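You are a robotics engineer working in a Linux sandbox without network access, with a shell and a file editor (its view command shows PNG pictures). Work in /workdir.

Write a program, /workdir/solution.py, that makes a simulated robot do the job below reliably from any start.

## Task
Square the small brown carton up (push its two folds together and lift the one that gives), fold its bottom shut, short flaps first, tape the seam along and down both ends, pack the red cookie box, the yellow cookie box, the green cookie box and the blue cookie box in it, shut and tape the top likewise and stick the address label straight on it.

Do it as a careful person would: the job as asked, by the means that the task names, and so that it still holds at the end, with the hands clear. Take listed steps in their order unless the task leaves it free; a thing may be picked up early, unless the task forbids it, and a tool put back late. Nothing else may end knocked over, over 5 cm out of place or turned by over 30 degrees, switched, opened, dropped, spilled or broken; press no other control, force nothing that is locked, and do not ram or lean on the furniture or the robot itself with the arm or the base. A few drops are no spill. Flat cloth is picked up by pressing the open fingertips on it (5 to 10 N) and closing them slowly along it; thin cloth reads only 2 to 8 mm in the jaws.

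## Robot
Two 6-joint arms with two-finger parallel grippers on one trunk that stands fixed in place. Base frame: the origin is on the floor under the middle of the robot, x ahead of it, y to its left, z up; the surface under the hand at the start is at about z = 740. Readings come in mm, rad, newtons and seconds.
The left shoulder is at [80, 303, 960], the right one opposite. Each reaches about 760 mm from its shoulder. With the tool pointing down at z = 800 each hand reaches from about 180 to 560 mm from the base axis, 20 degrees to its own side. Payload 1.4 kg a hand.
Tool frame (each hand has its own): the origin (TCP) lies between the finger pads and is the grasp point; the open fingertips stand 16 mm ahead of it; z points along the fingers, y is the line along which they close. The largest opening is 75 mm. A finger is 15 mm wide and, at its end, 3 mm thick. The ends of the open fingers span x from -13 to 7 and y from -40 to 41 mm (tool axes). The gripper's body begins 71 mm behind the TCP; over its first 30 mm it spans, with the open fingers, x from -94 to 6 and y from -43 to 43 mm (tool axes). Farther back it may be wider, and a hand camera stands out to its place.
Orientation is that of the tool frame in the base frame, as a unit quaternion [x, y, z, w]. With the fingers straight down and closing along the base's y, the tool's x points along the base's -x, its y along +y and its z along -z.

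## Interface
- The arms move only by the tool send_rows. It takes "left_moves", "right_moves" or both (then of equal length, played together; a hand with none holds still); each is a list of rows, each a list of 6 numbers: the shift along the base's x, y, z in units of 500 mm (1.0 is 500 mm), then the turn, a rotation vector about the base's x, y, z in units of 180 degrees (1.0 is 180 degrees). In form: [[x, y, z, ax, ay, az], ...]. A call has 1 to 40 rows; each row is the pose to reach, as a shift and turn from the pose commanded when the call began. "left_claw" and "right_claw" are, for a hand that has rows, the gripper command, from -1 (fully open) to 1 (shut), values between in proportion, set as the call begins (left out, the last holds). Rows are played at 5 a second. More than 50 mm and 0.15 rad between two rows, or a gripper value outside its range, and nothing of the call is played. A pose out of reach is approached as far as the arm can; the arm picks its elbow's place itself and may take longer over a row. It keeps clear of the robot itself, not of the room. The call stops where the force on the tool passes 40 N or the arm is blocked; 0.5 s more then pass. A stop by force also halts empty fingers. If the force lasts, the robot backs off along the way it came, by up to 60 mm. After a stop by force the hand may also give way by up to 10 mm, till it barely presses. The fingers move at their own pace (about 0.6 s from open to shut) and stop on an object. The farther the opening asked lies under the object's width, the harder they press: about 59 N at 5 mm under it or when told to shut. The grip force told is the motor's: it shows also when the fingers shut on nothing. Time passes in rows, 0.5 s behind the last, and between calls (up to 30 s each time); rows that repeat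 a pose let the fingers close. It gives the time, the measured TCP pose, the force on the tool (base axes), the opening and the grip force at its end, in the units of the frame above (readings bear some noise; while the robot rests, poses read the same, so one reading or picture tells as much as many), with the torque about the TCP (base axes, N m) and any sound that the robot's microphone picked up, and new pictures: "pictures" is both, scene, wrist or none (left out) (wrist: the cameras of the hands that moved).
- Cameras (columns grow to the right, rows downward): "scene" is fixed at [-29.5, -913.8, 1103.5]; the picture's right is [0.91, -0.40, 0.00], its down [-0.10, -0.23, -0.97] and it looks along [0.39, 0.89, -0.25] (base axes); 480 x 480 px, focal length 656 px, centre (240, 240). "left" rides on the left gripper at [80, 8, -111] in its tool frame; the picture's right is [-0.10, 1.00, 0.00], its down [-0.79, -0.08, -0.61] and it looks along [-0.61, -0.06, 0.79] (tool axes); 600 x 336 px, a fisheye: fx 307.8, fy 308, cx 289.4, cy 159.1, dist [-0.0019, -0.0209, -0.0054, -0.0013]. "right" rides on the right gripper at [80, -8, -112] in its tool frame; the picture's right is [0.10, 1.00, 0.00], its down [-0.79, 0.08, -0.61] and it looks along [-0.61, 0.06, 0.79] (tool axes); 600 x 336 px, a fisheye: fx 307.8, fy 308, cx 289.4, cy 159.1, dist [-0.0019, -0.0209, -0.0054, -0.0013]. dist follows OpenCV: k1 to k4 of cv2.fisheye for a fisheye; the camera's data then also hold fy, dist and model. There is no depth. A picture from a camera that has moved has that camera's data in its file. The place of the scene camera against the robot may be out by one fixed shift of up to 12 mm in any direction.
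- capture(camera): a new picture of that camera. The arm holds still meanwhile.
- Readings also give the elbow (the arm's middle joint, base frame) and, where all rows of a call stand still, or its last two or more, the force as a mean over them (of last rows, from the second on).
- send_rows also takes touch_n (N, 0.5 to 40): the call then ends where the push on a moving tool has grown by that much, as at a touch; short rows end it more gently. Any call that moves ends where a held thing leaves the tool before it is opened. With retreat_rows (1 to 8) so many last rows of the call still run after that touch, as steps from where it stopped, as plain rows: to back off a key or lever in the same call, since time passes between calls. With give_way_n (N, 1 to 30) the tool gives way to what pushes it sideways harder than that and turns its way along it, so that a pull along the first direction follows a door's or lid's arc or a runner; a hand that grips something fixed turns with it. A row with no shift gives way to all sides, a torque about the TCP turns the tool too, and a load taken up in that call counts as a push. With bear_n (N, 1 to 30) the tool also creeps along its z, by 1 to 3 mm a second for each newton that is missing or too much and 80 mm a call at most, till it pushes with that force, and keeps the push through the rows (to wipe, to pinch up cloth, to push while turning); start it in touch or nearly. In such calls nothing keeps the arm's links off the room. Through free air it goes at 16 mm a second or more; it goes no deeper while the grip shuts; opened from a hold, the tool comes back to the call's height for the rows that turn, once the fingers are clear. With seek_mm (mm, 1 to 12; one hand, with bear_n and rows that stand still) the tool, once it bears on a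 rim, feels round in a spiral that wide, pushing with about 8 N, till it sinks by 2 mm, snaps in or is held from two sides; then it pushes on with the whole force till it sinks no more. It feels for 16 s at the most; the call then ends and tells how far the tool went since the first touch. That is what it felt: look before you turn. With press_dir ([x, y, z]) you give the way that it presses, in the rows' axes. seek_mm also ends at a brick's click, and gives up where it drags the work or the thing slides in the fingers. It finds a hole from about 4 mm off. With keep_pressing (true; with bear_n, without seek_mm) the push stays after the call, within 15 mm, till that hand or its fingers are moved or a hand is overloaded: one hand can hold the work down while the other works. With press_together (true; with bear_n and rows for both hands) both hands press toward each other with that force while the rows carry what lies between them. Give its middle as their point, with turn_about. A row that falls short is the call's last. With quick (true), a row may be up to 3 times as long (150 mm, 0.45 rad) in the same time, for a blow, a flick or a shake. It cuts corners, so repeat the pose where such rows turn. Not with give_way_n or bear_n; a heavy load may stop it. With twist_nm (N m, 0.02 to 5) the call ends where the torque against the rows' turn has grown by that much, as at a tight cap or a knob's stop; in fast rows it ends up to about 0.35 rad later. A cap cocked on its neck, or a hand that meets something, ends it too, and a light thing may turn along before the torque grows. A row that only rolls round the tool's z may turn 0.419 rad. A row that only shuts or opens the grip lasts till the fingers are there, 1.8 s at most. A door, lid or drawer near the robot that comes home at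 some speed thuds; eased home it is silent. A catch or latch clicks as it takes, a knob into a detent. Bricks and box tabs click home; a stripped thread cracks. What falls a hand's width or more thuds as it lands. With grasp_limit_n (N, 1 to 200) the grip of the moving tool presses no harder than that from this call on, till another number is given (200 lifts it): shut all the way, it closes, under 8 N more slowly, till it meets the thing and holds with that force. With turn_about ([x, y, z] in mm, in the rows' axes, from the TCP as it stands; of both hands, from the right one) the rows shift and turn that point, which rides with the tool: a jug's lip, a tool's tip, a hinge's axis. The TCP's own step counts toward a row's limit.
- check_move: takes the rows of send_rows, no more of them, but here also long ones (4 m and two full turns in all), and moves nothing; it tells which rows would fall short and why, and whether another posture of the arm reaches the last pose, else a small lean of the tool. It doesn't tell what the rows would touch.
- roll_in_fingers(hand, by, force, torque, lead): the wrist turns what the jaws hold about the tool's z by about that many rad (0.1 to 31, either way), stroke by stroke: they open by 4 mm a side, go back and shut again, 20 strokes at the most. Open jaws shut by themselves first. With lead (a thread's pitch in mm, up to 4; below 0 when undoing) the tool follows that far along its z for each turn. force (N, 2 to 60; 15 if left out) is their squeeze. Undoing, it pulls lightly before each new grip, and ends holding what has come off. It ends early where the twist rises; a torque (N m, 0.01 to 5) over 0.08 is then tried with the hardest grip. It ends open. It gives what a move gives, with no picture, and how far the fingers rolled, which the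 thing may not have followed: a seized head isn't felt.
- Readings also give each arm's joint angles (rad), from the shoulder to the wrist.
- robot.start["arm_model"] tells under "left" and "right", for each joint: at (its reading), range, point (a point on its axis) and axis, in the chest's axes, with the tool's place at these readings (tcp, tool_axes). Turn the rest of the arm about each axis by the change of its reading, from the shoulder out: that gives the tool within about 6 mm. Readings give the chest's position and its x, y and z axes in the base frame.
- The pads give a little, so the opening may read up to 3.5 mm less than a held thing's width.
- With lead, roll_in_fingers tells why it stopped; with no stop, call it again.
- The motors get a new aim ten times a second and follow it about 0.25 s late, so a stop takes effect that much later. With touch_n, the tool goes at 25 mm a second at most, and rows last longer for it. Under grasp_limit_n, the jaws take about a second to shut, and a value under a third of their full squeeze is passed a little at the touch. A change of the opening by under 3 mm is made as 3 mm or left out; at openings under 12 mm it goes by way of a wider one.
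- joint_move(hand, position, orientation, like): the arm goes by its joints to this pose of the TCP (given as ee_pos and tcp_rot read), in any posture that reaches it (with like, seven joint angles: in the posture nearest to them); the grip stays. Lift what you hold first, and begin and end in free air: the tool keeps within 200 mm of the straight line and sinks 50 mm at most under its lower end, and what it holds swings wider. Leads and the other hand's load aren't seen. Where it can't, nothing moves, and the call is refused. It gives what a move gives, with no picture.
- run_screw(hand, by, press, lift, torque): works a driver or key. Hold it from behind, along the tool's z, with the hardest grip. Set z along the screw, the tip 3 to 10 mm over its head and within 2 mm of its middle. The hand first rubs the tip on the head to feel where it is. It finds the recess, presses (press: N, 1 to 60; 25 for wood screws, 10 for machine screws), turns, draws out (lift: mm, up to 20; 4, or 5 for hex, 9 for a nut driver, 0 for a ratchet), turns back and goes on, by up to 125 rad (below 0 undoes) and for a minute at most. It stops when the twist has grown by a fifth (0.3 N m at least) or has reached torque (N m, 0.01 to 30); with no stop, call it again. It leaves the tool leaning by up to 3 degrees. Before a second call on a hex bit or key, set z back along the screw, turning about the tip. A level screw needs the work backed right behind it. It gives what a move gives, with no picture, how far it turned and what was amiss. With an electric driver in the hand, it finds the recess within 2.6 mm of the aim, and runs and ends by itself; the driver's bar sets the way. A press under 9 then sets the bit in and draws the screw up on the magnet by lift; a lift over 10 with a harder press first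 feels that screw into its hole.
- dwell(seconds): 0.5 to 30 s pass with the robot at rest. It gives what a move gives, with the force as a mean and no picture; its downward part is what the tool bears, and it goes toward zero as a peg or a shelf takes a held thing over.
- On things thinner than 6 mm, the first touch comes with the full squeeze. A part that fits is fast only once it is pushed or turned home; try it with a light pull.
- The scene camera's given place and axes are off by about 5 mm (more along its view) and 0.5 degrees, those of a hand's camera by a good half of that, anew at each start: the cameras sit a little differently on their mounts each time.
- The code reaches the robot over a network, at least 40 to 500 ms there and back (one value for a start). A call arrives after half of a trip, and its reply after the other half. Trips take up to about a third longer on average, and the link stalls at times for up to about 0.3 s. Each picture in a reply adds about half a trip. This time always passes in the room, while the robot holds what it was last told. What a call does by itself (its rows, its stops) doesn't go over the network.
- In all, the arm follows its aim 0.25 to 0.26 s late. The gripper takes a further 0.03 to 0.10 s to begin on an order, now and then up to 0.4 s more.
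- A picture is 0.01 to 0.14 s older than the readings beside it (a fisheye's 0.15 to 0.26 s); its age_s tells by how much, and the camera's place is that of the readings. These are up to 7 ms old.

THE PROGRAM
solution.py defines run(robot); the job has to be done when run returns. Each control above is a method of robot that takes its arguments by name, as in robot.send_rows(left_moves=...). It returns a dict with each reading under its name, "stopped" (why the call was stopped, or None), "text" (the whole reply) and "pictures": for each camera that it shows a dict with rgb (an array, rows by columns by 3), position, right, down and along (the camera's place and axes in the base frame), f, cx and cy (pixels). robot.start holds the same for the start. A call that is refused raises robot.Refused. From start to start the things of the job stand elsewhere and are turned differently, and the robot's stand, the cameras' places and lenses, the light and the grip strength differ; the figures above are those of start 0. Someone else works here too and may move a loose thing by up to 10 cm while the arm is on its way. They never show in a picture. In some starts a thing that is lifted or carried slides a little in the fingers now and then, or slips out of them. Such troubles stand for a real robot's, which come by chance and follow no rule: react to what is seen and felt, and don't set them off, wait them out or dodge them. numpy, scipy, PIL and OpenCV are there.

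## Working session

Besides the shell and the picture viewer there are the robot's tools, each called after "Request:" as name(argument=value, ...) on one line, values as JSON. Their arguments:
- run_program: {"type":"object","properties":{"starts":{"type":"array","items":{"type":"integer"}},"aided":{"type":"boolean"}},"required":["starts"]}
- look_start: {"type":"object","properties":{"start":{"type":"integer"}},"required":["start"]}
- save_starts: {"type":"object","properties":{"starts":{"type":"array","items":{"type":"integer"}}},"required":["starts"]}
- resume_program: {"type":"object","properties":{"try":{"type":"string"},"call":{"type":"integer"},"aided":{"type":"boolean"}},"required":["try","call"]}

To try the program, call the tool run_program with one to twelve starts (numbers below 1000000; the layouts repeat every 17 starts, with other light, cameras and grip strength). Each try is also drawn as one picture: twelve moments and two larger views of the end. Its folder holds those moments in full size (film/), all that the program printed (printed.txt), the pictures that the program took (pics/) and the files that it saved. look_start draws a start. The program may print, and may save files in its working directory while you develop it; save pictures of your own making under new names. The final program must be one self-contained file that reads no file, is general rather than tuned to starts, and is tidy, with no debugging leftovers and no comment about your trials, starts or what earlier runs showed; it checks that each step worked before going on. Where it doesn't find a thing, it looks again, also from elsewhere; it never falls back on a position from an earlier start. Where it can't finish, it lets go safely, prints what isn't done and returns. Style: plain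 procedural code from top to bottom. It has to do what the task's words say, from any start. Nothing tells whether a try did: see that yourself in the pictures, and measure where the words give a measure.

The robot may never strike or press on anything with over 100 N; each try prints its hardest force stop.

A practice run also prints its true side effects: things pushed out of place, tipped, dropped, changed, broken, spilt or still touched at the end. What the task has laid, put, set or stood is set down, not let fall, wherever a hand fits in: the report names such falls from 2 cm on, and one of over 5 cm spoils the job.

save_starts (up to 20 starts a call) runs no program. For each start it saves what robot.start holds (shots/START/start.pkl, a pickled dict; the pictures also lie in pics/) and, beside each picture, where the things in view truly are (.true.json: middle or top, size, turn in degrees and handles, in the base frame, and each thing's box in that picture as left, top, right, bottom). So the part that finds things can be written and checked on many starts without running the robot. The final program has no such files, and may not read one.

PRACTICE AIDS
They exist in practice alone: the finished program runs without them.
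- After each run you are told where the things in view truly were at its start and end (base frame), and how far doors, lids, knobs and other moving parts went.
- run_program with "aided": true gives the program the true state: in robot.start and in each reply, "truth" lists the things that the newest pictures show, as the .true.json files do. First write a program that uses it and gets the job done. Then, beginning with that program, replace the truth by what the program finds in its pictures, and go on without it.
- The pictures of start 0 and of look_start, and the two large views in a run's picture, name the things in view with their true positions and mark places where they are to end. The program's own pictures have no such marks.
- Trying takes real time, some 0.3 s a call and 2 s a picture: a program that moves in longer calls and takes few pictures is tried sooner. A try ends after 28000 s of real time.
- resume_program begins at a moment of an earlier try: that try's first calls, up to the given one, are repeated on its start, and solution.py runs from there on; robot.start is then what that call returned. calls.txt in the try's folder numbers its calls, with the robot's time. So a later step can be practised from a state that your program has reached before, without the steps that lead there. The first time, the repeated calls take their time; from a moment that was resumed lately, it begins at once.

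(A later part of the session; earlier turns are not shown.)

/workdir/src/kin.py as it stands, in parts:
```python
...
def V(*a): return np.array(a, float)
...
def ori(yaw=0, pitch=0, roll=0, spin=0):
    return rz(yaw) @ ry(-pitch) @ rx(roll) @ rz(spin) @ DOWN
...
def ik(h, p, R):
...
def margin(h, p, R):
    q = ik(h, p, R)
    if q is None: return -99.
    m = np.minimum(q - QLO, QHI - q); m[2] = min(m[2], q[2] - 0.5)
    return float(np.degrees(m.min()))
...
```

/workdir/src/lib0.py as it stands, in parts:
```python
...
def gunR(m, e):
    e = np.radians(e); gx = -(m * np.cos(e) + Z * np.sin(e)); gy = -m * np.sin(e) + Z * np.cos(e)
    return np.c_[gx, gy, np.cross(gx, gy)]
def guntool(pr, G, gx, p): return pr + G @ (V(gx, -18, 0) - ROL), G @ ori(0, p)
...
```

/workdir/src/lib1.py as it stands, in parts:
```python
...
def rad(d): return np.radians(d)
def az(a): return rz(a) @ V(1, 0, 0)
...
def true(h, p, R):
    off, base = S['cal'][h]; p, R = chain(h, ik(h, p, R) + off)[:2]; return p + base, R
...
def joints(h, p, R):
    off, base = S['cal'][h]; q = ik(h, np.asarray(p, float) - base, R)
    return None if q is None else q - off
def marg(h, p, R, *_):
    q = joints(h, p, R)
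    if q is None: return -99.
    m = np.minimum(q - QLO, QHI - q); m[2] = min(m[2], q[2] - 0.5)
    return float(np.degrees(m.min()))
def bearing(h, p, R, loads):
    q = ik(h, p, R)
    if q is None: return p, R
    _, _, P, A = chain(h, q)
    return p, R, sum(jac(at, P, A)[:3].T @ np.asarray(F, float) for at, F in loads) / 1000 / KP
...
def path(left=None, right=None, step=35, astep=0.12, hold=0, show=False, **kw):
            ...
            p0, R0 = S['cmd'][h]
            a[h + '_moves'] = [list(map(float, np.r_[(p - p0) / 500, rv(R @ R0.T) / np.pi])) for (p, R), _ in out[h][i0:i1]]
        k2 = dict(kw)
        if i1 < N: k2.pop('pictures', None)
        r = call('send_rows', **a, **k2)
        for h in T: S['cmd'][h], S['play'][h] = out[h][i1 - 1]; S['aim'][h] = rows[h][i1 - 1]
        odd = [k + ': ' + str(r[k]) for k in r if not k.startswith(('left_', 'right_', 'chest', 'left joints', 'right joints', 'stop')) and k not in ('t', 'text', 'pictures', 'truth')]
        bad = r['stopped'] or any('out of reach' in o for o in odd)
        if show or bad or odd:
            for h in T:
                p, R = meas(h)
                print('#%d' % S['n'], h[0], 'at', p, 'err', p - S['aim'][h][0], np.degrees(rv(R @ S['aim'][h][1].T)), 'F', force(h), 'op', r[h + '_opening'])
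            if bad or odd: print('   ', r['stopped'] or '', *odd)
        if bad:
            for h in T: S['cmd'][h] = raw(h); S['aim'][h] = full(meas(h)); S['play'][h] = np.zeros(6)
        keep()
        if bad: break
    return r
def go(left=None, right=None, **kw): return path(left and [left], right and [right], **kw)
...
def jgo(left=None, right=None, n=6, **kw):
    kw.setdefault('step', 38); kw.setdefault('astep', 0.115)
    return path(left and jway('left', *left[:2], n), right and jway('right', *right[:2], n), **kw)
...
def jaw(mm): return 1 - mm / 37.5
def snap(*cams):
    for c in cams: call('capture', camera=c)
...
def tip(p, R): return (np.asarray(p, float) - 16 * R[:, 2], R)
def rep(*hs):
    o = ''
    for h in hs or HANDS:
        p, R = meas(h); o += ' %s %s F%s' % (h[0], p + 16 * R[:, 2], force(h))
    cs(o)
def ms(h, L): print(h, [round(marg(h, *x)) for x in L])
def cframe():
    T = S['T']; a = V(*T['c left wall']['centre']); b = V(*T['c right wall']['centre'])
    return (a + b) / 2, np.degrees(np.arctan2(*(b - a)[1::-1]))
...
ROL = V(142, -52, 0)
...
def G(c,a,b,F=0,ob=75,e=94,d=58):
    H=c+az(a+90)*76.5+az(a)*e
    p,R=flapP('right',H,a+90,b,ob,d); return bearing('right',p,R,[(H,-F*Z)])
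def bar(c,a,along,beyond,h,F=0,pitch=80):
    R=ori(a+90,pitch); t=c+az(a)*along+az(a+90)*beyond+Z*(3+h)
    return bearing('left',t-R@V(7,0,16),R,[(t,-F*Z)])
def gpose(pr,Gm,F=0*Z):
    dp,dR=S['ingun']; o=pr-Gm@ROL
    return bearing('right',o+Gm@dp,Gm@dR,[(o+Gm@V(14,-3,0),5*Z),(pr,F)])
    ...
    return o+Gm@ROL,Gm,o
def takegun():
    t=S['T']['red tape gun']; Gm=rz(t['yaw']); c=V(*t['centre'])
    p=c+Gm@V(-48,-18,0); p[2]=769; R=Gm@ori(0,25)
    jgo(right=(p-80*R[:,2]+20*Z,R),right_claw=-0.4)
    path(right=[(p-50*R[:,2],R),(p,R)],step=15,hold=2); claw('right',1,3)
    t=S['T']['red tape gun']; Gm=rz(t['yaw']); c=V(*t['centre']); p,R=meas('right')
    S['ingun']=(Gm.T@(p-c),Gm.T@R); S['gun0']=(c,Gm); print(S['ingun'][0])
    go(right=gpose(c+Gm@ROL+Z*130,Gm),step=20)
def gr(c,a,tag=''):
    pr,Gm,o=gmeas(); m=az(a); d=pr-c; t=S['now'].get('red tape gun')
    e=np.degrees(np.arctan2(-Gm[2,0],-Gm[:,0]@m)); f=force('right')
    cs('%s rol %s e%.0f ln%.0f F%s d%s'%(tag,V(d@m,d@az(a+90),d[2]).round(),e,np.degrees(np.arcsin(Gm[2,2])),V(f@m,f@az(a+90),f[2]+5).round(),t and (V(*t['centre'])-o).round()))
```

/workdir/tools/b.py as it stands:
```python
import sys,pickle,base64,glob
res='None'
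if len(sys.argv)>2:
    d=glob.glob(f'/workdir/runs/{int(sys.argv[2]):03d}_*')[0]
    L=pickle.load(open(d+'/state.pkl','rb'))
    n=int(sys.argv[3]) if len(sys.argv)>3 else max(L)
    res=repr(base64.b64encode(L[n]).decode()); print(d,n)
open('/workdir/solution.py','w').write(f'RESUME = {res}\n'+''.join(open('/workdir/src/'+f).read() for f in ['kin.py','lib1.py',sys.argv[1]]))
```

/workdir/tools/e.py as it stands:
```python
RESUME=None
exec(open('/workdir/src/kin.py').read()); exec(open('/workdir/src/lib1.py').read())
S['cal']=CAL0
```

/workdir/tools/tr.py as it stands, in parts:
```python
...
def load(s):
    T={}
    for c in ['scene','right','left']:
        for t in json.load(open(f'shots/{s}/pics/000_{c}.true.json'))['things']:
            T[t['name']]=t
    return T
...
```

Request:
resume_program(try="062_start0", call=95, aided=true)

```text
start 0: the program crashed; ended at 205 s after 14 calls; force stops 0; side effects: post carton back bottom is still touched; tape gun is still touched; post carton front bottom is still touched; picture: runs/063_start0/film.png
truly, at the start (base frame, mm): small brown carton middle [350.0, 84.0, 741.0], turned -99.0 degrees; red cookie box middle [305.0, 311.0, 759.0], turned -77.0 degrees; small brown carton inside top [306.0, 91.0, 818.0], turned -99.0 degrees; yellow cookie box middle [413.0, 425.0, 759.0], turned -144.0 degrees; green cookie box middle [437.0, 292.0, 759.0], turned -54.0 degrees; blue cookie box middle [534.0, 454.0, 759.0], turned 179.0 degrees; address label middle [371.0, -434.0, 815.0], turned -90.0 degrees; small brown carton back bottom flap middle [239.0, -50.0, 750.0], turned to 0.0 degrees (shut 90.0, open 0.0); small brown carton back wall middle [326.0, -64.0, 750.0], turned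 to 178.0 degrees (shut 90.0, open 0.0); small brown carton right wall middle [322.0, -89.0, 744.0], turned to 2.0 degrees (shut 90.0, open 0.0); small brown carton front bottom flap middle [263.0, 98.0, 741.0], turned to 0.0 degrees (shut 90.0, open 0.0); small brown carton left bottom flap middle [271.0, 122.0, 748.0], turned to 0.0 degrees (shut 90.0, open 0.0); small brown carton left wall middle [354.0, 108.0, 748.0], turned to 2.0 degrees (shut 90.0, open 0.0); small brown carton back top flap middle [413.0, -78.0, 750.0], turned to 0.0 degrees (shut 90.0, open 0.0); small brown carton right top flap middle [405.0, -103.0, 744.0], turned to -0.0 degrees (shut 90.0, open 0.0); small brown carton front top flap middle [437.0, 70.0, 741.0], turned to 0.0 degrees (shut 90.0, open 0.0)
truly, at the end (base frame, mm): small brown carton middle [321.0, 24.0, 865.0], turned -153.0 degrees; red cookie box middle [305.0, 311.0, 759.0], turned -77.0 degrees; small brown carton inside top [355.0, -44.0, 910.0], turned -153.0 degrees; yellow cookie box middle [413.0, 425.0, 759.0], turned -144.0 degrees; green cookie box middle [437.0, 292.0, 759.0], turned -54.0 degrees; blue cookie box middle [534.0, 454.0, 759.0], turned 179.0 degrees; address label middle [371.0, -434.0, 815.0], turned -90.0 degrees; small brown carton right bottom flap middle [298.0, -73.0, 912.0], turned to 90.0 degrees (shut 90.0, open 0.0); small brown carton back bottom flap middle [372.0, -79.0, 915.0], turned to 90.3 degrees (shut 90.0, open 0.0); small brown carton front bottom flap middle [338.0, -10.0, 917.0], turned to 87.6 degrees (shut 90.0, open 0.0); red tape gun middle [446.0, -260.0, 900.0], turned 20.0 degrees; small brown carton right wall middle [265.0, -91.0, 865.0], turned to 89.8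 degrees (shut 90.0, open 0.0); small brown carton back wall middle [390.0, -113.0, 865.0], turned to 90.2 degrees (shut 90.0, open 0.0); small brown carton left bottom flap middle [412.0, -16.0, 912.0], turned to 90.0 degrees (shut 90.0, open 0.0); small brown carton right top flap middle [265.0, -91.0, 781.0], turned to -0.0 degrees (shut 90.0, open 0.0); small brown carton left wall middle [446.0, 1.0, 865.0], turned to 89.8 degrees (shut 90.0, open 0.0)
truly, parts that move: small brown carton back bottom flap turns from 90 (shut) to 0 (open) degrees: 0 at the start, -8.1 to 90.3 on the way, 90.3 at the end; small brown carton back wall turns from 90 (shut) to 0 (open) degrees: 178 at the start, 45 to 178 on the way, 90.2 at the end; small brown carton right wall turns from 90 (shut) to 0 (open) degrees: 2 at the start, 2 to 135 on the way, 89.8 at the end; small brown carton front bottom flap turns from 90 (shut) to 0 (open) degrees: 0 at the start, -1.1 to 90.3 on the way, 87.6 at the end; small brown carton left bottom flap turns from 90 (shut) to 0 (open) degrees: 0 at the start, -0.6 to 146.9 on the way, 90 at the end; small brown carton left wall turns from 90 (shut) to 0 (open) degrees: 2 at the start, 2 to 135 on the way, 89.8 at the end; small brown carton back top flap turns from 90 (shut) to 0 (open) degrees: 0 at the start, -0.7 to 4 on the way, 0.6 at the end; small brown carton right top flap turns from 90 (shut) to 0 (open) degrees: -0 at the start, -0 to -0 on the way, -0 at the end
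!! margin right 0 [ 67. -41. 175. -27. 145. -52.] row 1 of 3
#99  mid [360. -50. 865.] y-154 t90 th=89.7 Bb=48 Fb=53 Lb=89 
#100  l [326.3 -97.4 976. ] F[ 0.2 -1.1  0.5] mid [360. -50. 865.] y-154 t90 th=89.7 Bb=48 Bt=1 Fb=53 Lb=89 
#101  l [321.9 -89.9 940.9] F[1.7 0.2 5.1] mid [357. -48. 865.] y-153 t90 th=89.8 Bb=72 Fb=70 Ft=5 Lb=89 
#102  l [318.6 -84.8 919.3] F[ 0.  -0.6  7.1] mid [355. -44. 865.] y-153 t90 th=89.8 Bb=90 Fb=87 Ft=7 Lb=90 
#103  l [320.8 -86.3 916.7] F[ 0.6 -0.7 10.3] mid [356. -45. 865.] y-153 t90 th=89.8 Bb=90 Fb=88 Ft=7 Lb=90 
#104  l [320.8 -85.  915.5] F[-0.5 -0.4 12. ] mid [356. -45. 865.] y-153 t90 th=89.8 Bb=90 Fb=88 Ft=7 Lb=90 
#108 right claw 21.8 59.1
[-49.1 -17.1  -0.1]
right [-4, 18, 15, -20, 5, 6]
!! margin right -99 None row 16 of 18
calls 109
Traceback (most recent call last):
  File "solution.py", line 98, in run
    try: main()
         ~~~~^^
  File "solution.py", line 336, in main
    jgo(right=gpose(c+az(a+90)*130-m*80+Z*70,gunR(m,50))); gr(c,a)
    ~~~^^^^^^^^^^^^^^^^^^^^^^^^^^^^^^^^^^^^^^^^^^^^^^^^^^
  File "solution.py", line 187, in jgo
    return path(left and jway('left', *left[:2], n), right and jway('right', *right[:2], n), **kw)
  File "solution.py", line 144, in path
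    if min(m) < -6: raise RuntimeError('reach')
                    ^^^^^^^^^^^^^^^^^^^^^^^^^^^
RuntimeError: reach
```

```bash
cd /workdir
cat > /tmp/t.py <<'EOF'
exec(open('/workdir/tools/e.py').read())
def keyposes(c,m):
    return [(c-130*m-40*Z,(45,52,60,70)),(c-125*m+40*Z,(40,50,60,70)),(c+12*Z,(30,40,50,60)),(c+110*m+10*Z,(30,45,60)),(c+115*m-20*Z,(25,38,45)),(c+115*m-75*Z,(25,38)),(c+122*m-75*Z,(60,))]
def ev(top,cx,cy,ps,gx,p,best=-99,full=False):
    m=az(ps); o=[]
    for pr,es in keyposes(V(cx,cy,top),m):
        w=max((margin('right',*guntool(pr,gunR(m,e),gx,p)),e) for e in es); o.append(w)
        if w[0]<best: return -99
    return [(round(a),b) for a,b in o] if full else min(o)[0]
if __name__=='__main__':
  for pr,es in keyposes(V(356,-45,918),az(207)): print([(e,np.degrees(joints('right',*guntool(pr,gunR(az(207),e),-48,25))).round()) for e in es[-2:]])
  for top in (918,846):
    for gx,p in ((-48,25),(-48,40),(-55,50),(-70,60)):
      res=[]
      for ps in range(165,256,15):
        best=(-20,)
        for cx in range(300,521,30):
          for cy in range(-260,91,35):
            w=ev(top,cx,cy,ps,gx,p,best[0])
            if w>best[0]: best=(round(w),cx,cy)
        res.append((ps,)+best)
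      print(top,gx,p,res)
EOF
time python3 /tmp/t.py
```

```text
AttributeError: 'NoneType' object has no attribute 'degrees'

The above exception was the direct cause of the following exception:

Traceback (most recent call last):
  File "/tmp/t.py", line 11, in <module>
    for pr,es in keyposes(V(356,-45,918),az(207)): print([(e,np.degrees(joints('right',*guntool(pr,gunR(az(207),e),-48,25))).round()) for e in es[-2:]])
                                                             ~~~~~~~~~~^^^^^^^^^^^^^^^^^^^^^^^^^^^^^^^^^^^^^^^^^^^^^^^^^^^^^
TypeError: loop of ufunc does not support argument 0 of type NoneType which has no callable degrees method

real	0m0.633s
user	0m0.547s
sys	0m0.131s
```

```bash
cd /workdir; sed -i "s/np.degrees(joints('right',\*guntool(pr,gunR(az(207),e),-48,25))).round()/dq(guntool(pr,gunR(az(207),e),-48,25))/" /tmp/t.py; cat >> tools/e.py <<'EOF'
def dq(x,h='right'):
    q=ik(h,*x[:2]); return None if q is None else list(np.degrees(q).round().astype(int).tolist())
EOF
time python3 /tmp/t.py
```

```text
[(60, [17, 36, 72, 65, 22, 66]), (70, [18, 51, 43, 87, 23, 67])]
[(60, [17, 37, 51, 85, 22, 65]), (70, None)]
[(50, [11, 0, 110, 68, 19, 49]), (60, [13, 9, 97, 77, 22, 54])]
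[(45, [-2, -16, 129, 97, 20, 10]), (60, [5, -9, 116, 94, 23, 34])]
[(38, [-7, -15, 142, 95, 21, -9]), (45, [-3, -15, 136, 92, 21, 7])]
[(25, [-17, 8, 157, 78, 23, -42]), (38, [-7, -6, 150, 79, 21, -9])]
[(60, [4, -6, 134, 76, 24, 31])]
918 -48 25 [(165, 12, 450, -260), (180, 16, 510, -155), (195, 21, 510, -15), (210, 21, 420, 90), (225, 13, 330, 90), (240, -20), (255, -20)]
918 -48 40 [(165, 10, 450, -260), (180, 22, 510, -225), (195, 25, 510, -85), (210, 26, 450, 55), (225, 23, 330, 90), (240, -6, 300, 90), (255, -20)]
918 -55 50 [(165, 12, 480, -260), (180, 22, 510, -225), (195, 27, 510, -120), (210, 29, 480, 20), (225, 30, 390, 90), (240, 3, 300, 90), (255, -20)]
918 -70 60 [(165, 12, 510, -260), (180, 22, 510, -225), (195, 25, 510, -120), (210, 31, 510, 20), (225, 30, 420, 90), (240, 9, 390, 90), (255, -14, 300, 90)]
846 -48 25 [(165, 5, 420, -260), (180, 15, 510, -225), (195, 19, 510, 20), (210, 19, 420, 90), (225, 16, 300, 55), (240, -8, 300, 90), (255, -20)]
846 -48 40 [(165, 3, 360, -225), (180, 22, 510, -260), (195, 22, 510, -155), (210, 25, 480, 90), (225, 22, 360, 90), (240, 11, 300, 90), (255, -14, 300, 90)]
846 -55 50 [(165, 6, 390, -225), (180, 17, 510, -260), (195, 22, 510, -155), (210, 29, 510, -15), (225, 28, 450, 90), (240, 20, 300, 90), (255, -5, 300, 90)]
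846 -70 60 [(165, 0, 450, -260), (180, 13, 480, -260), (195, 23, 510, -190), (210, 29, 510, -85), (225, 32, 480, 55), (240, 24, 300, 90), (255, 2, 300, 90)]
real	0m5.168s
user	0m5.324s
sys	0m0.024s
```

```bash
cd /workdir; ls shots/0 shots/0/pics 2>/dev/null | head -20; ls pics | head; cat > tools/lay.py <<'EOF'
import glob,json,pickle
def layout(s):
    T={}
    for f in glob.glob(f'/workdir/shots/{s}/**/*.true.json',recursive=True):
        for t in json.load(open(f))['things']: T[t['name']]=t
    return T
if __name__=='__main__':
  for s in range(17):
    T=layout(s); o='%2d '%s
    for k,n in (('small brown carton','C'),('red tape gun','gun'),('address label','lab'),('red cookie box','r'),('yellow cookie box','y'),('green cookie box','g'),('blue cookie box','b')):
        t=T.get(k); o+=' %s %s'%(n,'(%d,%d,%d)'%(*t['centre'][:2],t['yaw']) if t else '-')
    print(o)
EOF
python3 tools/lay.py; ls runs/020_start2 runs/040_start4
```

```text
shots/0:
pics
start.pkl

shots/0/pics:
000_left.json
000_left.png
000_left.true.json
000_right.json
000_right.png
000_right.true.json
000_scene.json
000_scene.png
000_scene.true.json
 0  C (350,84,-99) gun - lab (371,-434,-90) r (305,311,-77) y (413,425,-144) g (437,292,-54) b (534,454,179)
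 1  C (412,87,-90) gun (418,-269,10) lab (493,-393,-90) r (355,397,170) y (361,302,106) g (568,343,70) b (588,241,-162)
 2  C - gun (501,62,53) lab (701,141,-42) r (-13,564,147) y (354,467,-42) g (190,652,44) b (161,486,8)
 3  C (326,75,-86) gun - lab (442,-398,-86) r (322,368,-81) y (338,258,-169) g (434,375,-44) b (499,221,-153)
 4  C (456,30,-101) gun (425,-311,6) lab (447,-472,-91) r (437,376,-102) y (543,223,1) g (688,219,95) b (632,-95,-161)
 5  C (377,119,-64) gun (371,-275,11) lab (606,-375,-100) r (331,358,132) y (512,396,-14) g (354,485,62) b (575,224,159)
 6  C (434,146,-87) gun (401,-223,18) lab (523,-371,-87) r (251,297,-131) y (368,337,-101) g (305,485,66) b (510,350,-75)
 7  C (285,96,-95) gun (357,-254,12) lab (501,-419,-78) r (230,405,-48) y (247,292,-172) g (467,402,163) b (483,228,123)
 8  C - gun (464,-268,-1) lab (549,-397,-99) r (408,445,2) y (539,376,101) g (653,314,-131) b (600,201,-85)
 9  C (252,149,-69) gun (422,-230,8) lab (517,-407,-87) r (446,135,-79) y (372,458,85) g (231,376,103) b (443,349,-116)
10  C (260,84,-86) gun (339,-252,4) lab (465,-407,-97) r (291,331,-126) y (413,270,12) g (478,423,8) b (320,503,-155)
11  C (397,79,-77) gun (476,-254,0) lab (426,-418,-104) r (505,313,-27) y (397,313,-122) g (615,229,-90) b (529,465,-179)
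12  C - gun (539,-241,15) lab (574,-381,-87) r (352,433,-135) y (339,313,-168) g (564,278,126) b (532,473,-77)
13  C (306,25,-93) gun (298,-331,7) lab (369,-458,-93) r (293,355,-42) y (232,238,28) g (424,297,36) b (438,177,68)
14  C (303,102,-80) gun - lab (485,-397,-76) r (392,401,-68) y (355,281,131) g (587,376,-38) b (521,235,35)
15  C - gun (486,-257,15) lab (573,-374,-85) r (353,408,174) y (440,176,9) g (467,403,161) b (617,220,152)
16  C - gun - lab (550,-449,-94) r (495,415,-148) y (644,333,-137) g (387,268,102) b (680,-14,97)
runs/020_start2:
cal.pkl
calls.txt
film.png
printed.txt
solution.py
state.pkl

runs/040_start4:
cal.pkl
calls.txt
film.png
printed.txt
solution.py
state.pkl
```

```bash
cd /workdir; cp /tmp/t.py tools/iks2.py; cat > /tmp/t.py <<'EOF'
__name__='x'
exec(open('/workdir/tools/iks2.py').read())
print(ev(918,356,-45,207,-50,45,full=True))
for p in (25,45):
 for ps in (195,210,225):
  print('p',p,'psi',ps,'rows cx=340,380,420; cols cy=-80..80')
  for cx in (340,380,420):
    print('  ',[(round(ev(918,cx,cy,ps,-50,p)),round(ev(846,cx,cy,ps,-50,p)),round(marg('left',*bar(V(cx,cy,915),ps,50,18,0))),round(marg('left',*bar(V(cx,cy,843),ps,50,18,0)))) for cy in (-80,-40,0,40,80)])
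EOF
python3 /tmp/t.py
```

```text
[(38, 52), (36, 40), (35, 50), (8, 45), (11, 45), (17, 38), (24, 60)]
p 25 psi 195 rows cx=340,380,420; cols cy=-80..80
   [(5, 2, 34, 16), (0, -15, 27, 11), (-3, -99, 21, 8), (-8, -23, 16, 6), (-13, -13, 13, 6)]
   [(12, 5, 37, 20), (3, -11, 34, 17), (0, -11, 29, 15), (-2, -6, 24, 13), (-8, -8, 21, 15)]
   [(13, 11, 41, 26), (9, -1, 40, 23), (6, -3, 37, 21), (4, 1, 33, 21), (-3, -3, 30, 22)]
p 25 psi 210 rows cx=340,380,420; cols cy=-80..80
   [(-26, -6, 33, 15), (-12, 6, 27, 10), (13, 10, 20, 4), (9, -1, 14, -1), (7, -1, 9, -5)]
   [(-25, -6, 36, 19), (-12, 4, 33, 14), (12, 13, 26, 10), (16, 10, 21, 6), (15, 8, 16, 3)]
   [(-24, -7, 38, 23), (-13, 4, 36, 19), (10, 14, 34, 15), (14, 14, 28, 12), (19, 18, 24, 10)]
p 25 psi 225 rows cx=340,380,420; cols cy=-80..80
   [(-32, -16, 36, 19), (-29, -11, 31, 13), (-25, -7, 23, 7), (-14, 3, 16, 0), (5, 14, 9, -6)]
   [(-47, -26, 37, 21), (-37, -16, 34, 16), (-26, -10, 28, 10), (-18, -2, 22, 5), (-3, 13, 16, 0)]
   [(-99, -99, 39, 25), (-99, -99, 36, 19), (-99, -99, 33, 15), (-99, -99, 28, 10), (-99, -99, 23, 7)]
p 45 psi 195 rows cx=340,380,420; cols cy=-80..80
   [(4, 0, 34, 16), (-6, -34, 27, 11), (-6, -10, 21, 8), (-8, -8, 16, 6), (-12, -12, 13, 6)]
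   [(13, -3, 37, 20), (8, -8, 34, 17), (5, -10, 29, 15), (-1, -6, 24, 13), (-6, -6, 21, 15)]
   [(14, -2, 41, 26), (9, -7, 40, 23), (9, -6, 37, 21), (5, -2, 33, 21), (-1, -1, 30, 22)]
p 45 psi 210 rows cx=340,380,420; cols cy=-80..80
   [(-17, 4, 33, 15), (3, 8, 27, 10), (14, -2, 20, 4), (9, -7, 14, -1), (9, -5, 9, -5)]
   [(-8, 8, 36, 19), (7, 13, 33, 14), (18, 4, 26, 10), (14, 0, 21, 6), (13, 1, 16, 3)]
   [(-5, 12, 38, 23), (12, 19, 36, 19), (23, 11, 34, 15), (19, 8, 28, 12), (19, 9, 24, 10)]
p 45 psi 225 rows cx=340,380,420; cols cy=-80..80
   [(-26, -9, 36, 19), (-18, -1, 31, 13), (-7, 9, 23, 7), (10, 20, 16, 0), (25, 14, 9, -6)]
   [(-25, -9, 37, 21), (-17, -1, 34, 16), (-6, 11, 28, 10), (11, 24, 22, 5), (25, 24, 16, 0)]
   [(-24, -8, 39, 25), (-16, 0, 36, 19), (-5, 11, 33, 15), (12, 24, 28, 10), (21, 24, 23, 7)]
```

```bash
cd /workdir
sed -i 's/^def takegun():/def takegun(gx=-48,pitch=25):/; s/p=c+Gm@V(-48,-18,0); p\[2\]=769; R=Gm@ori(0,25)/p=c+Gm@V(gx,-18,0); p[2]=769; R=Gm@ori(0,pitch)/' src/lib1.py
cat > src/p1.py <<'EOF'
def main():
    c,a=cframe(); c[2]=918; m=az(a); S['ca']=c,a
    takegun(-42,45)
    def W(s,z,e,Fm=0,Fz=0): return gpose(c+m*s+Z*z,gunR(m,e),m*Fm+Z*Fz)
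    ms('right',[W(-135,40,45),W(-135,-40,52),W(0,12,50),W(115,12,40),W(115,-75,38),W(125,-75,60)])
    jgo(right=gpose(c+az(a+90)*130-m*100+Z*30,gunR(az(a-20),40))); gr(c,a)
    path(right=[W(-140,30,45),W(-135,-40,52)],hold=1); gr(c,a)
    for F in (0,3,6): go(right=W(-114.5,-40,52,F),hold=1,step=6); gr(c,a)
    snap('scene','right')
    for z in (-20,0): go(right=W(-114.5,z,52,6),hold=1,step=6); gr(c,a)
    for x in (30,60,90): go(right=W(-103-11.5*np.cos(rad(x)),11.5*np.sin(rad(x)),50,6*np.cos(rad(x)),-6*np.sin(rad(x))),hold=1,step=6); gr(c,a)
    for s in (-75,-45): go(right=W(s,11.5,50,0,-6),hold=1,step=6); gr(c,a)
    snap('scene','right','left'); gr(c,a)
EOF
python3 tools/b.py p1.py 63 105
```

```text
/workdir/runs/063_start0 105
```

Request:
resume_program(try="063_start0", call=105, aided=true)

```text
start 0: the program ran to its end; ended at 226 s after 21 calls; force stops 0; side effects: post carton back bottom is still touched; tape gun is still touched; post carton front bottom is still touched; picture: runs/064_start0/film.png
truly, at the start (base frame, mm): small brown carton middle [350.0, 84.0, 741.0], turned -99.0 degrees; red cookie box middle [305.0, 311.0, 759.0], turned -77.0 degrees; small brown carton inside top [306.0, 91.0, 818.0], turned -99.0 degrees; yellow cookie box middle [413.0, 425.0, 759.0], turned -144.0 degrees; green cookie box middle [437.0, 292.0, 759.0], turned -54.0 degrees; blue cookie box middle [534.0, 454.0, 759.0], turned 179.0 degrees; address label middle [371.0, -434.0, 815.0], turned -90.0 degrees; small brown carton back bottom flap middle [239.0, -50.0, 750.0], turned to 0.0 degrees (shut 90.0, open 0.0); small brown carton back wall middle [326.0, -64.0, 750.0], turned to 178.0 degrees (shut 90.0, open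 0.0); small brown carton right wall middle [322.0, -89.0, 744.0], turned to 2.0 degrees (shut 90.0, open 0.0); small brown carton front bottom flap middle [263.0, 98.0, 741.0], turned to 0.0 degrees (shut 90.0, open 0.0); small brown carton left bottom flap middle [271.0, 122.0, 748.0], turned to 0.0 degrees (shut 90.0, open 0.0); small brown carton left wall middle [354.0, 108.0, 748.0], turned to 2.0 degrees (shut 90.0, open 0.0); small brown carton back top flap middle [413.0, -78.0, 750.0], turned to 0.0 degrees (shut 90.0, open 0.0); small brown carton right top flap middle [405.0, -103.0, 744.0], turned to -0.0 degrees (shut 90.0, open 0.0); small brown carton front top flap middle [437.0, 70.0, 741.0], turned to 0.0 degrees (shut 90.0, open 0.0)
truly, at the end (base frame, mm): small brown carton middle [261.0, -6.0, 865.0], turned -153.0 degrees; small brown carton inside top [296.0, -75.0, 910.0], turned -153.0 degrees; address label middle [371.0, -434.0, 815.0], turned -90.0 degrees; small brown carton back bottom flap middle [313.0, -109.0, 915.0], turned to 90.3 degrees (shut 90.0, open 0.0); small brown carton front bottom flap middle [279.0, -40.0, 917.0], turned to 87.7 degrees (shut 90.0, open 0.0); small brown carton left bottom flap middle [353.0, -46.0, 912.0], turned to 90.0 degrees (shut 90.0, open 0.0); red tape gun middle [359.0, -54.0, 1052.0], turned 21.0 degrees; small brown carton right bottom flap middle [239.0, -104.0, 912.0], turned to 90.0 degrees (shut 90.0, open 0.0); small brown carton back wall middle [330.0, -143.0, 865.0], turned to 90.2 degrees (shut 90.0, open 0.0); small brown carton left wall middle [387.0, -29.0, 865.0], turned to 89.8 degrees (shut 90.0, open 0.0); small brown carton right wall middle [205.0, -121.0, 865.0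], turned to 89.8 degrees (shut 90.0, open 0.0); small brown carton back top flap middle [330.0, -143.0, 778.0], turned to 0.0 degrees (shut 90.0, open 0.0); small brown carton right top flap middle [205.0, -121.0, 781.0], turned to -0.0 degrees (shut 90.0, open 0.0); carton leaflet middle [651.0, 85.0, 873.0], turned -93.0 degrees; label feeder middle [397.0, -434.0, 777.0], turned -90.0 degrees
truly, parts that move: small brown carton back bottom flap turns from 90 (shut) to 0 (open) degrees: 0 at the start, 0 to 90.3 on the way, 90.3 at the end; small brown carton back wall turns from 90 (shut) to 0 (open) degrees: 178 at the start, 90.2 to 178 on the way, 90.2 at the end; small brown carton right wall turns from 90 (shut) to 0 (open) degrees: 2 at the start, 2 to 89.9 on the way, 89.8 at the end; small brown carton front bottom flap turns from 90 (shut) to 0 (open) degrees: 0 at the start, 0 to 87.9 on the way, 87.7 at the end; small brown carton left bottom flap turns from 90 (shut) to 0 (open) degrees: 0 at the start, 0 to 90 on the way, 90 at the end; small brown carton left wall turns from 90 (shut) to 0 (open) degrees: 2 at the start, 2 to 89.9 on the way, 89.8 at the end; small brown carton back top flap turns from 90 (shut) to 0 (open) degrees: 0 at the start, 0 to 2 on the way, 0 at the end; small brown carton right top flap turns from 90 (shut) to 0 (open) degrees: -0 at the start, -0 to -0 on the way, -0 at the end
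#108 right claw 21.8 59.1
[-41.5 -17.3   0.5]
right [36, 37, 31, 6, 21, 22]
#110  rol [-75. 133. -10.] e49 ln2 F[-1.  1.  1.] d[-0. -2. -0.] mid [356. -45. 865.] y-153 t90 th=89.8 Bb=90 Fb=88 Lb=90 Rb=90 
#111  rol [-135.   -3.  -35.] e52 ln-0 F[0. 0. 1.] d[ 0. -2.  1.] mid [356. -45. 865.] y-153 t90 th=89.8 Bb=90 Fb=88 Lb=90 Rb=90 
#112  rol [-124.   -1.  -30.] e50 ln-0 F[-3.  0.  3.] d[-2.  1.  0.] mid [356. -45. 865.] y-153 t90 th=89.8 Bb=90 Fb=88 Lb=90 Rb=90 
#113  rol [-121.   -4.  -31.] e51 ln-1 F[-4.  0.  4.] d[ 0. -1.  2.] mid [354. -44. 865.] y-153 t90 th=89.8 Bb=90 Fb=88 Lb=90 Rb=90 
#114  rol [-99. -21. -34.] e54 ln-4 F[-6. -0.  3.] d[0. 0. 2.] mid [338. -48. 865.] y-146 t90 th=89.8 Bb=90 Fb=88 Lb=90 Rb=90 
#117 r at [ 367.3  -28.9 1066.3] err [-14.2   3.4   2.4] [1.6 6.4 0.9] F [ 2.7  2.1 -5.6] op 21.8
     heard: rip
#117  rol [-89. -24. -24.] e57 ln-4 F[-3. -1. -1.] d[ 1. -0.  1.] mid [331. -52. 865.] y-145 t90 th=89.9 Bb=90 Fb=88 Lb=90 Rb=90 
#118 r at [ 364.4  -30.  1086.3] err [-17.    2.3   2.4] [1.3 7.  1. ] F [ 2.2  1.5 -4.3] op 21.8
     heard: rip
#118  rol [-84. -24.  -5.] e58 ln-4 F[-3. -0.  1.] d[ 0. -0.  1.] mid [326. -53. 865.] y-144 t90 th=89.8 Bb=90 Fb=88 Lb=90 Rb=90 
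#119  rol [-86. -11. -13.] e56 ln-2 F[-5. -1.  2.] d[-1.  1.  1.] mid [326. -53. 865.] y-144 t90 th=89.8 Bb=90 Fb=88 Lb=90 Rb=90 
#120  rol [-88.  -4. -15.] e56 ln-1 F[-4. -1.  3.] d[-1.  1.  2.] mid [326. -53. 865.] y-144 t90 th=89.8 Bb=90 Fb=88 Lb=90 Rb=90 
#121  rol [-91.   8. -15.] e54 ln1 F[-3. -0.  4.] d[-2.  1.  1.] mid [326. -53. 865.] y-144 t90 th=89.8 Bb=90 Fb=88 Lb=90 Rb=90 
#122  rol [-76.  17. -11.] e52 ln3 F[-4. -1.  1.] d[-1.  1.  2.] mid [320. -63. 865.] y-149 t90 th=89.8 Bb=90 Bt=2 Fb=88 Lb=90 Rb=90 
#123  rol [-47.  21. -11.] e52 ln3 F[-6.  1.  1.] d[-1.  1.  1.] mid [296. -75. 865.] y-153 t90 th=89.8 Bb=90 Fb=88 Lb=90 Rb=90 
#126  rol [-47.  21. -11.] e52 ln3 F[-6.  1.  1.] d[-1.  1.  1.] mid [296. -75. 865.] y-153 t90 th=89.8 Bb=90 Fb=88 Lb=90 Rb=90 
calls 126
```

```bash
cd /workdir
python3 tools/v.py -t 064 -c 3 -s 1
```

```text
/workdir/runs/064_start0 ['133_scene', '144_scene', '145_right', '153_scene', '154_right', '155_left'] (1680, 960)
```

View /workdir/view/a.png

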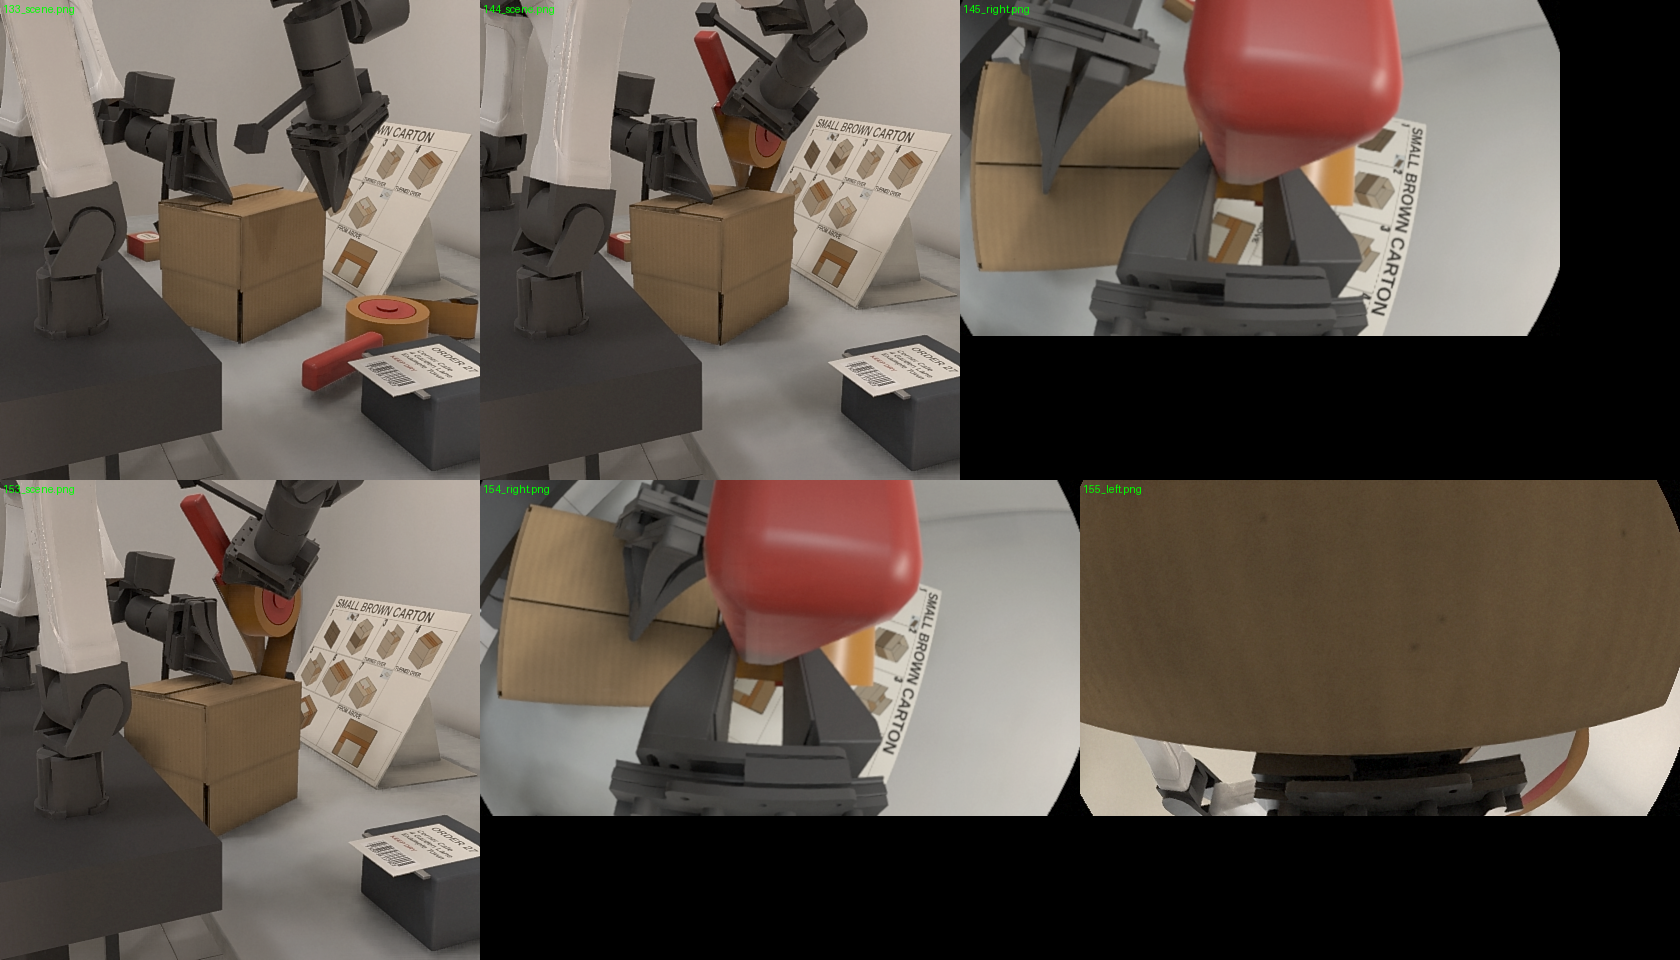

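```bash
cd /workdir
cat > tools/iks2.py <<'EOF'
exec(open('/workdir/tools/e.py').read())
def keyposes(c,m):
    return [(c-125*m-40*Z,(78,)),(c-115*m-15*Z,(62,70)),(c-135*m+25*Z,(40,50,60,70)),(c+12*Z,(30,40,50,60)),(c+110*m+10*Z,(30,45,60,75)),(c+115*m-20*Z,(25,38,45)),(c+115*m-70*Z,(25,38)),(c+122*m-70*Z,(60,))]
def gt(pr,G,gx,p,flip): return pr+G@(V(gx,-18,0)-ROL),G@(ori(180,-p) if flip else ori(0,p))
def ev(top,cx,cy,ps,gx,p,best=-99,full=False,flip=False,h='right'):
    m=az(ps); o=[]
    for pr,es in keyposes(V(cx,cy,top),m):
        w=max((margin(h,*gt(pr,gunR(m,e),gx,p,flip)),e) for e in es); o.append(w)
        if w[0]<best: return -99
    return [(round(a),b) for a,b in o] if full else min(o)[0]
def scan(gx,p,flip,pss,h='right'):
    res=[]
    for ps in pss:
        best=(-20,)
        for cx in range(320,441,30):
          for cy in range(-140,141,35):
            w=ev(918,cx,cy,ps,gx,p,best[0],flip=flip,h=h)
            if w>best[0]: w=min(w,ev(846,cx,cy,ps,gx,p,best[0],flip=flip,h=h))
            if w>best[0]: best=(round(w),cx,cy)
        if best[0]>-20: res.append((ps,)+best)
    print(h,gx,p,flip,res)
if __name__=='__main__':
    for gx,p in ((-42,25),(-42,45),(-50,55)): scan(gx,p,False,range(180,256,15))
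    for gx,p in ((-30,-20),(-30,0),(-30,25)): scan(gx,p,True,range(60,200,15))
    for gx,p,f in ((-42,25,False),(-42,45,False),(-30,0,True),(-30,25,True),(-30,45,True)): scan(gx,p,f,range(0,360,30),'left')
EOF
time python3 tools/iks2.py
```

```text
right -42 25 False [(180, -1, 350, -140), (195, 0, 380, -70), (210, -3, 320, 0)]
right -42 45 False [(180, -5, 380, -140), (195, -3, 380, -105), (210, -3, 320, -35)]
right -50 55 False [(180, -12, 380, -140), (195, -8, 350, -70), (210, -10, 320, -35)]
right -30 -20 True [(105, -14, 440, 105), (120, -6, 440, 140), (135, -2, 440, 140), (150, -6, 440, 140), (165, -16, 440, 140)]
right -30 0 True [(60, 6, 440, -140), (75, 13, 440, -105), (90, 20, 440, -35), (105, 24, 440, 35), (120, 28, 440, 105), (135, 34, 440, 140), (150, 20, 320, 140), (165, 8, 440, 140), (180, -2, 440, 140), (195, -11, 410, 140)]
right -30 25 True [(90, 4, 410, -140), (105, 20, 440, -140), (120, 28, 440, -140), (135, 35, 440, -70), (150, 46, 440, 35), (165, 47, 350, 140), (180, 33, 320, 140), (195, 7, 320, 140)]
left -42 25 False [(90, -4, 320, -105), (120, 2, 350, 70)]
left -42 45 False [(90, -7, 320, -70), (120, -3, 350, 70)]
left -30 0 True [(0, 22, 320, -105), (30, 32, 440, -140), (60, 14, 440, 140), (90, -10, 440, -105)]
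left -30 25 True [(30, 31, 320, -140), (60, 46, 410, -105), (90, 27, 440, 140), (120, -2, 320, 140)]
left -30 45 True [(60, 34, 320, -70), (90, 35, 410, 70), (120, 14, 350, 140)]
real	0m5.292s
user	0m5.157s
sys	0m0.141s
```

```bash
cd /workdir
cat >> src/lib1.py <<'EOF'
def pads(c,a,s,h,F=0,Fm=0,yaw=-5,pitch=40):
    t=c+az(a)*s+Z*(h+4); return bearing('left',*tip(t,ori(yaw,pitch)),[(t,-F*Z+Fm*az(a))])
EOF
cat > src/p1.py <<'EOF'
def main():
    c,a=S['ca']; m=az(a)
    def W(s,z,e,Fm=0,Fz=0): return gpose(c+m*s+Z*z,gunR(m,e),m*Fm+Z*Fz)
    def B(s,z,e,Fm=0,Fz=0,**k):
        go(right=W(s,z,e,Fm,Fz),left=pads(c,a,50,0,12,-Fm*.7),hold=1,step=6,**k); gr(c,a)
    ms('right',[W(-125,-30,e) for e in (60,65,70,75)]); ms('left',[pads(c,a,50,h) for h in (0,60)])
    go(left=bar(c,a,50,0,80)); jgo(left=pads(c,a,50,65),left_claw=jaw(70))
    for h,F in ((38,4),(20,9),(0,12)): go(left=pads(c,a,50,h,F),hold=1,step=8); rep('left')
    c,a=cframe(); c[2]=918; m=az(a); S['ca']=c,a
    B(-130,-30,68)
    for F in (0,3,5): B(-114.5,-30,68,F)
    for z in (-15,0): B(-114.5,z,62,5,3)
    for x in (30,60,90):
        cx,sx=np.cos(rad(x)),np.sin(rad(x)); B(-103-11.5*cx,11.5*sx,55,5*cx+3*sx,-5*sx+3*cx)
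    for s in (-75,-45): B(s,11.5,55,3,-6)
    snap('scene','right','left'); gr(c,a)
EOF
python3 - <<'EOF'
s=open('/workdir/src/lib1.py').read()
s=s.replace("""        if show or bad or odd:
""","""        if odd and not bad and all(o.startswith('heard') for o in odd): print('  ',*odd,end=' ')
        elif show or bad or odd:
""")
open('/workdir/src/lib1.py','w').write(s)
EOF
python3 tools/b.py p1.py 64 111
```

```text
/workdir/runs/064_start0 111
```

Request:
resume_program(try="064_start0", call=111, aided=true)

```text
start 0: the program ran to its end; ended at 238 s after 19 calls; force stops 0; side effects: post carton back bottom is still touched; post carton front bottom is still touched; tape gun is still touched; picture: runs/065_start0/film.png
truly, at the start (base frame, mm): small brown carton middle [350.0, 84.0, 741.0], turned -99.0 degrees; red cookie box middle [305.0, 311.0, 759.0], turned -77.0 degrees; small brown carton inside top [306.0, 91.0, 818.0], turned -99.0 degrees; yellow cookie box middle [413.0, 425.0, 759.0], turned -144.0 degrees; green cookie box middle [437.0, 292.0, 759.0], turned -54.0 degrees; blue cookie box middle [534.0, 454.0, 759.0], turned 179.0 degrees; address label middle [371.0, -434.0, 815.0], turned -90.0 degrees; small brown carton back bottom flap middle [239.0, -50.0, 750.0], turned to 0.0 degrees (shut 90.0, open 0.0); small brown carton back wall middle [326.0, -64.0, 750.0], turned to 178.0 degrees (shut 90.0, open 0.0); small brown carton right wall middle [322.0, -89.0, 744.0], turned to 2.0 degrees (shut 90.0, open 0.0); small brown carton front bottom flap middle [263.0, 98.0, 741.0], turned to 0.0 degrees (shut 90.0, open 0.0); small brown carton left bottom flap middle [271.0, 122.0, 748.0], turned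 to 0.0 degrees (shut 90.0, open 0.0); small brown carton left wall middle [354.0, 108.0, 748.0], turned to 2.0 degrees (shut 90.0, open 0.0); small brown carton back top flap middle [413.0, -78.0, 750.0], turned to 0.0 degrees (shut 90.0, open 0.0); small brown carton right top flap middle [405.0, -103.0, 744.0], turned to -0.0 degrees (shut 90.0, open 0.0); small brown carton front top flap middle [437.0, 70.0, 741.0], turned to 0.0 degrees (shut 90.0, open 0.0)
truly, at the end (base frame, mm): small brown carton middle [314.0, 12.0, 868.0], turned -154.0 degrees; red cookie box middle [305.0, 311.0, 759.0], turned -77.0 degrees; small brown carton inside top [346.0, -58.0, 912.0], turned -154.0 degrees; yellow cookie box middle [413.0, 425.0, 759.0], turned -144.0 degrees; green cookie box middle [437.0, 292.0, 759.0], turned -54.0 degrees; blue cookie box middle [534.0, 454.0, 759.0], turned 179.0 degrees; address label middle [371.0, -434.0, 815.0], turned -90.0 degrees; small brown carton right bottom flap middle [289.0, -85.0, 913.0], turned to 90.0 degrees (shut 90.0, open 0.0); small brown carton front bottom flap middle [329.0, -23.0, 918.0], turned to 90.3 degrees (shut 90.0, open 0.0); red tape gun middle [361.0, -35.0, 1080.0], turned 33.0 degrees; small brown carton back bottom flap middle [362.0, -93.0, 917.0], turned to 90.3 degrees (shut 90.0, open 0.0); small brown carton right wall middle [255.0, -101.0, 865.0], turned to 89.8 degrees (shut 90.0, open 0.0); small brown carton left bottom flap middle [403.0, -30.0, 916.0], turned to 90.1 degrees (shut 90.0, open 0.0); small brown carton back wall middle [380.0, -126.0, 868.0], turned to 90.2 degrees (shut 90.0, open 0.0); small brown carton right top flap middle [257.0, -100.0, 781.0], turned to -0.0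 degrees (shut 90.0, open 0.0); small brown carton front top flap middle [315.0, 15.0, 780.0], turned to -3.1 degrees (shut 90.0, open 0.0)
truly, parts that move: small brown carton back bottom flap turns from 90 (shut) to 0 (open) degrees: 0 at the start, 0 to 90.3 on the way, 90.3 at the end; small brown carton back wall turns from 90 (shut) to 0 (open) degrees: 178 at the start, 90.2 to 178 on the way, 90.2 at the end; small brown carton right wall turns from 90 (shut) to 0 (open) degrees: 2 at the start, 2 to 89.8 on the way, 89.8 at the end; small brown carton front bottom flap turns from 90 (shut) to 0 (open) degrees: 0 at the start, 0 to 90.3 on the way, 90.3 at the end; small brown carton left bottom flap turns from 90 (shut) to 0 (open) degrees: 0 at the start, 0 to 90.1 on the way, 90.1 at the end; small brown carton left wall turns from 90 (shut) to 0 (open) degrees: 2 at the start, 2 to 2 on the way, 2 at the end; small brown carton back top flap turns from 90 (shut) to 0 (open) degrees: 0 at the start, 0 to 5.4 on the way, 5.4 at the end; small brown carton right top flap turns from 90 (shut) to 0 (open) degrees: -0 at the start, -0 to -0 on the way, -0 at the end
right [24, 13, -2, -99]
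left [44, 30]
#114  l [303.7 -66.3 947.6] F[ 0.2 -0.7  1.8] y-153 t90 th=89.8 Bb=63 Fb=55 Lb=89 Rb=88 
#115  l [301.8 -64.1 925.6] F[ 1.3 -0.3  5.1] y-153 t90 th=89.8 Bb=83 Fb=78 Lb=89 Rb=89 
#116  l [303.1 -66.7 917.3] F[-1.9 -1.7 15.6] y-153 t90 th=89.7 Bb=90 Bt=3 Fb=90 Lb=90 Rb=90 
#117  rol [-131.   -3.  -24.] e67 ln-1 F[-0.  0.  1.] d[ 3.  4. -5.] y-153 t90 th=89.7 Bb=90 Bt=3 Fb=90 Lb=90 Rb=90 
#118  rol [-117.   -4.  -26.] e68 ln-1 F[-3.  1.  2.] d[-0.  4. -2.] y-153 t90 th=89.7 Bb=90 Bt=3 Fb=90 Lb=90 Rb=90 
#119  rol [-107.   -7.  -31.] e70 ln-1 F[-2.  0.  3.] d[ 2.  2. -1.] y-153 t90 th=89.8 Bb=90 Bt=3 Fb=90 Lb=90 Rb=90 
#120  rol [-105.   -7.  -32.] e70 ln-1 F[-6.  0.  2.] d[ 2.  2. -1.] y-153 t90 th=89.8 Bb=90 Bt=3 Fb=90 Lb=90 Rb=90 
#121  rol [-107.  -15.   -1.] e63 ln-3 F[-4.  1.  2.] d[-1.  2.  1.] y-153 t90 th=89.8 Bb=90 Bt=3 Fb=90 Lb=90 Rb=90 
#122  rol [-81. -25.  11.] e67 ln-5 F[ 1. -1.  1.] d[-2.  1. -0.] y-153 t90 th=89.8 Bb=90 Bt=3 Fb=90 Lb=90 Rb=90 
#123  rol [-73. -24.   9.] e62 ln-4 F[-2.  0.  6.] d[-3.  2.  2.] y-153 t90 th=89.8 Bb=90 Bt=3 Fb=90 Lb=90 Rb=90 
#124  rol [-69. -23.   8.] e62 ln-4 F[-2. -1.  6.] d[-3.  3.  2.] y-153 t90 th=89.8 Bb=90 Bt=4 Fb=90 Lb=90 Rb=90 
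#125  rol [-70. -22.   8.] e61 ln-4 F[-2. -0.  6.] d[-3.  3.  2.] y-153 t90 th=89.8 Bb=90 Bt=4 Fb=90 Lb=90 Rb=90 
#126  rol [-54. -13.   7.] e59 ln-3 F[-5. -1.  8.] d[-3.  2.  2.] y-153 t90 th=89.8 Bb=90 Bt=4 Fb=90 Lb=90 Rb=90 
#127  rol [-48.  -8.  11.] e57 ln-2 F[-10.  -2.   6.] d[-2.  3.  4.] y-154 t90 th=89.8 Bb=90 Bt=5 Fb=90 Lb=90 Rb=90 
#130  rol [-48.  -8.  11.] e57 ln-2 F[-10.  -2.   6.] d[-2.  3.  4.] y-154 t90 th=89.8 Bb=90 Fb=90 Ft=-3 Lb=90 Rb=90 
calls 130
```

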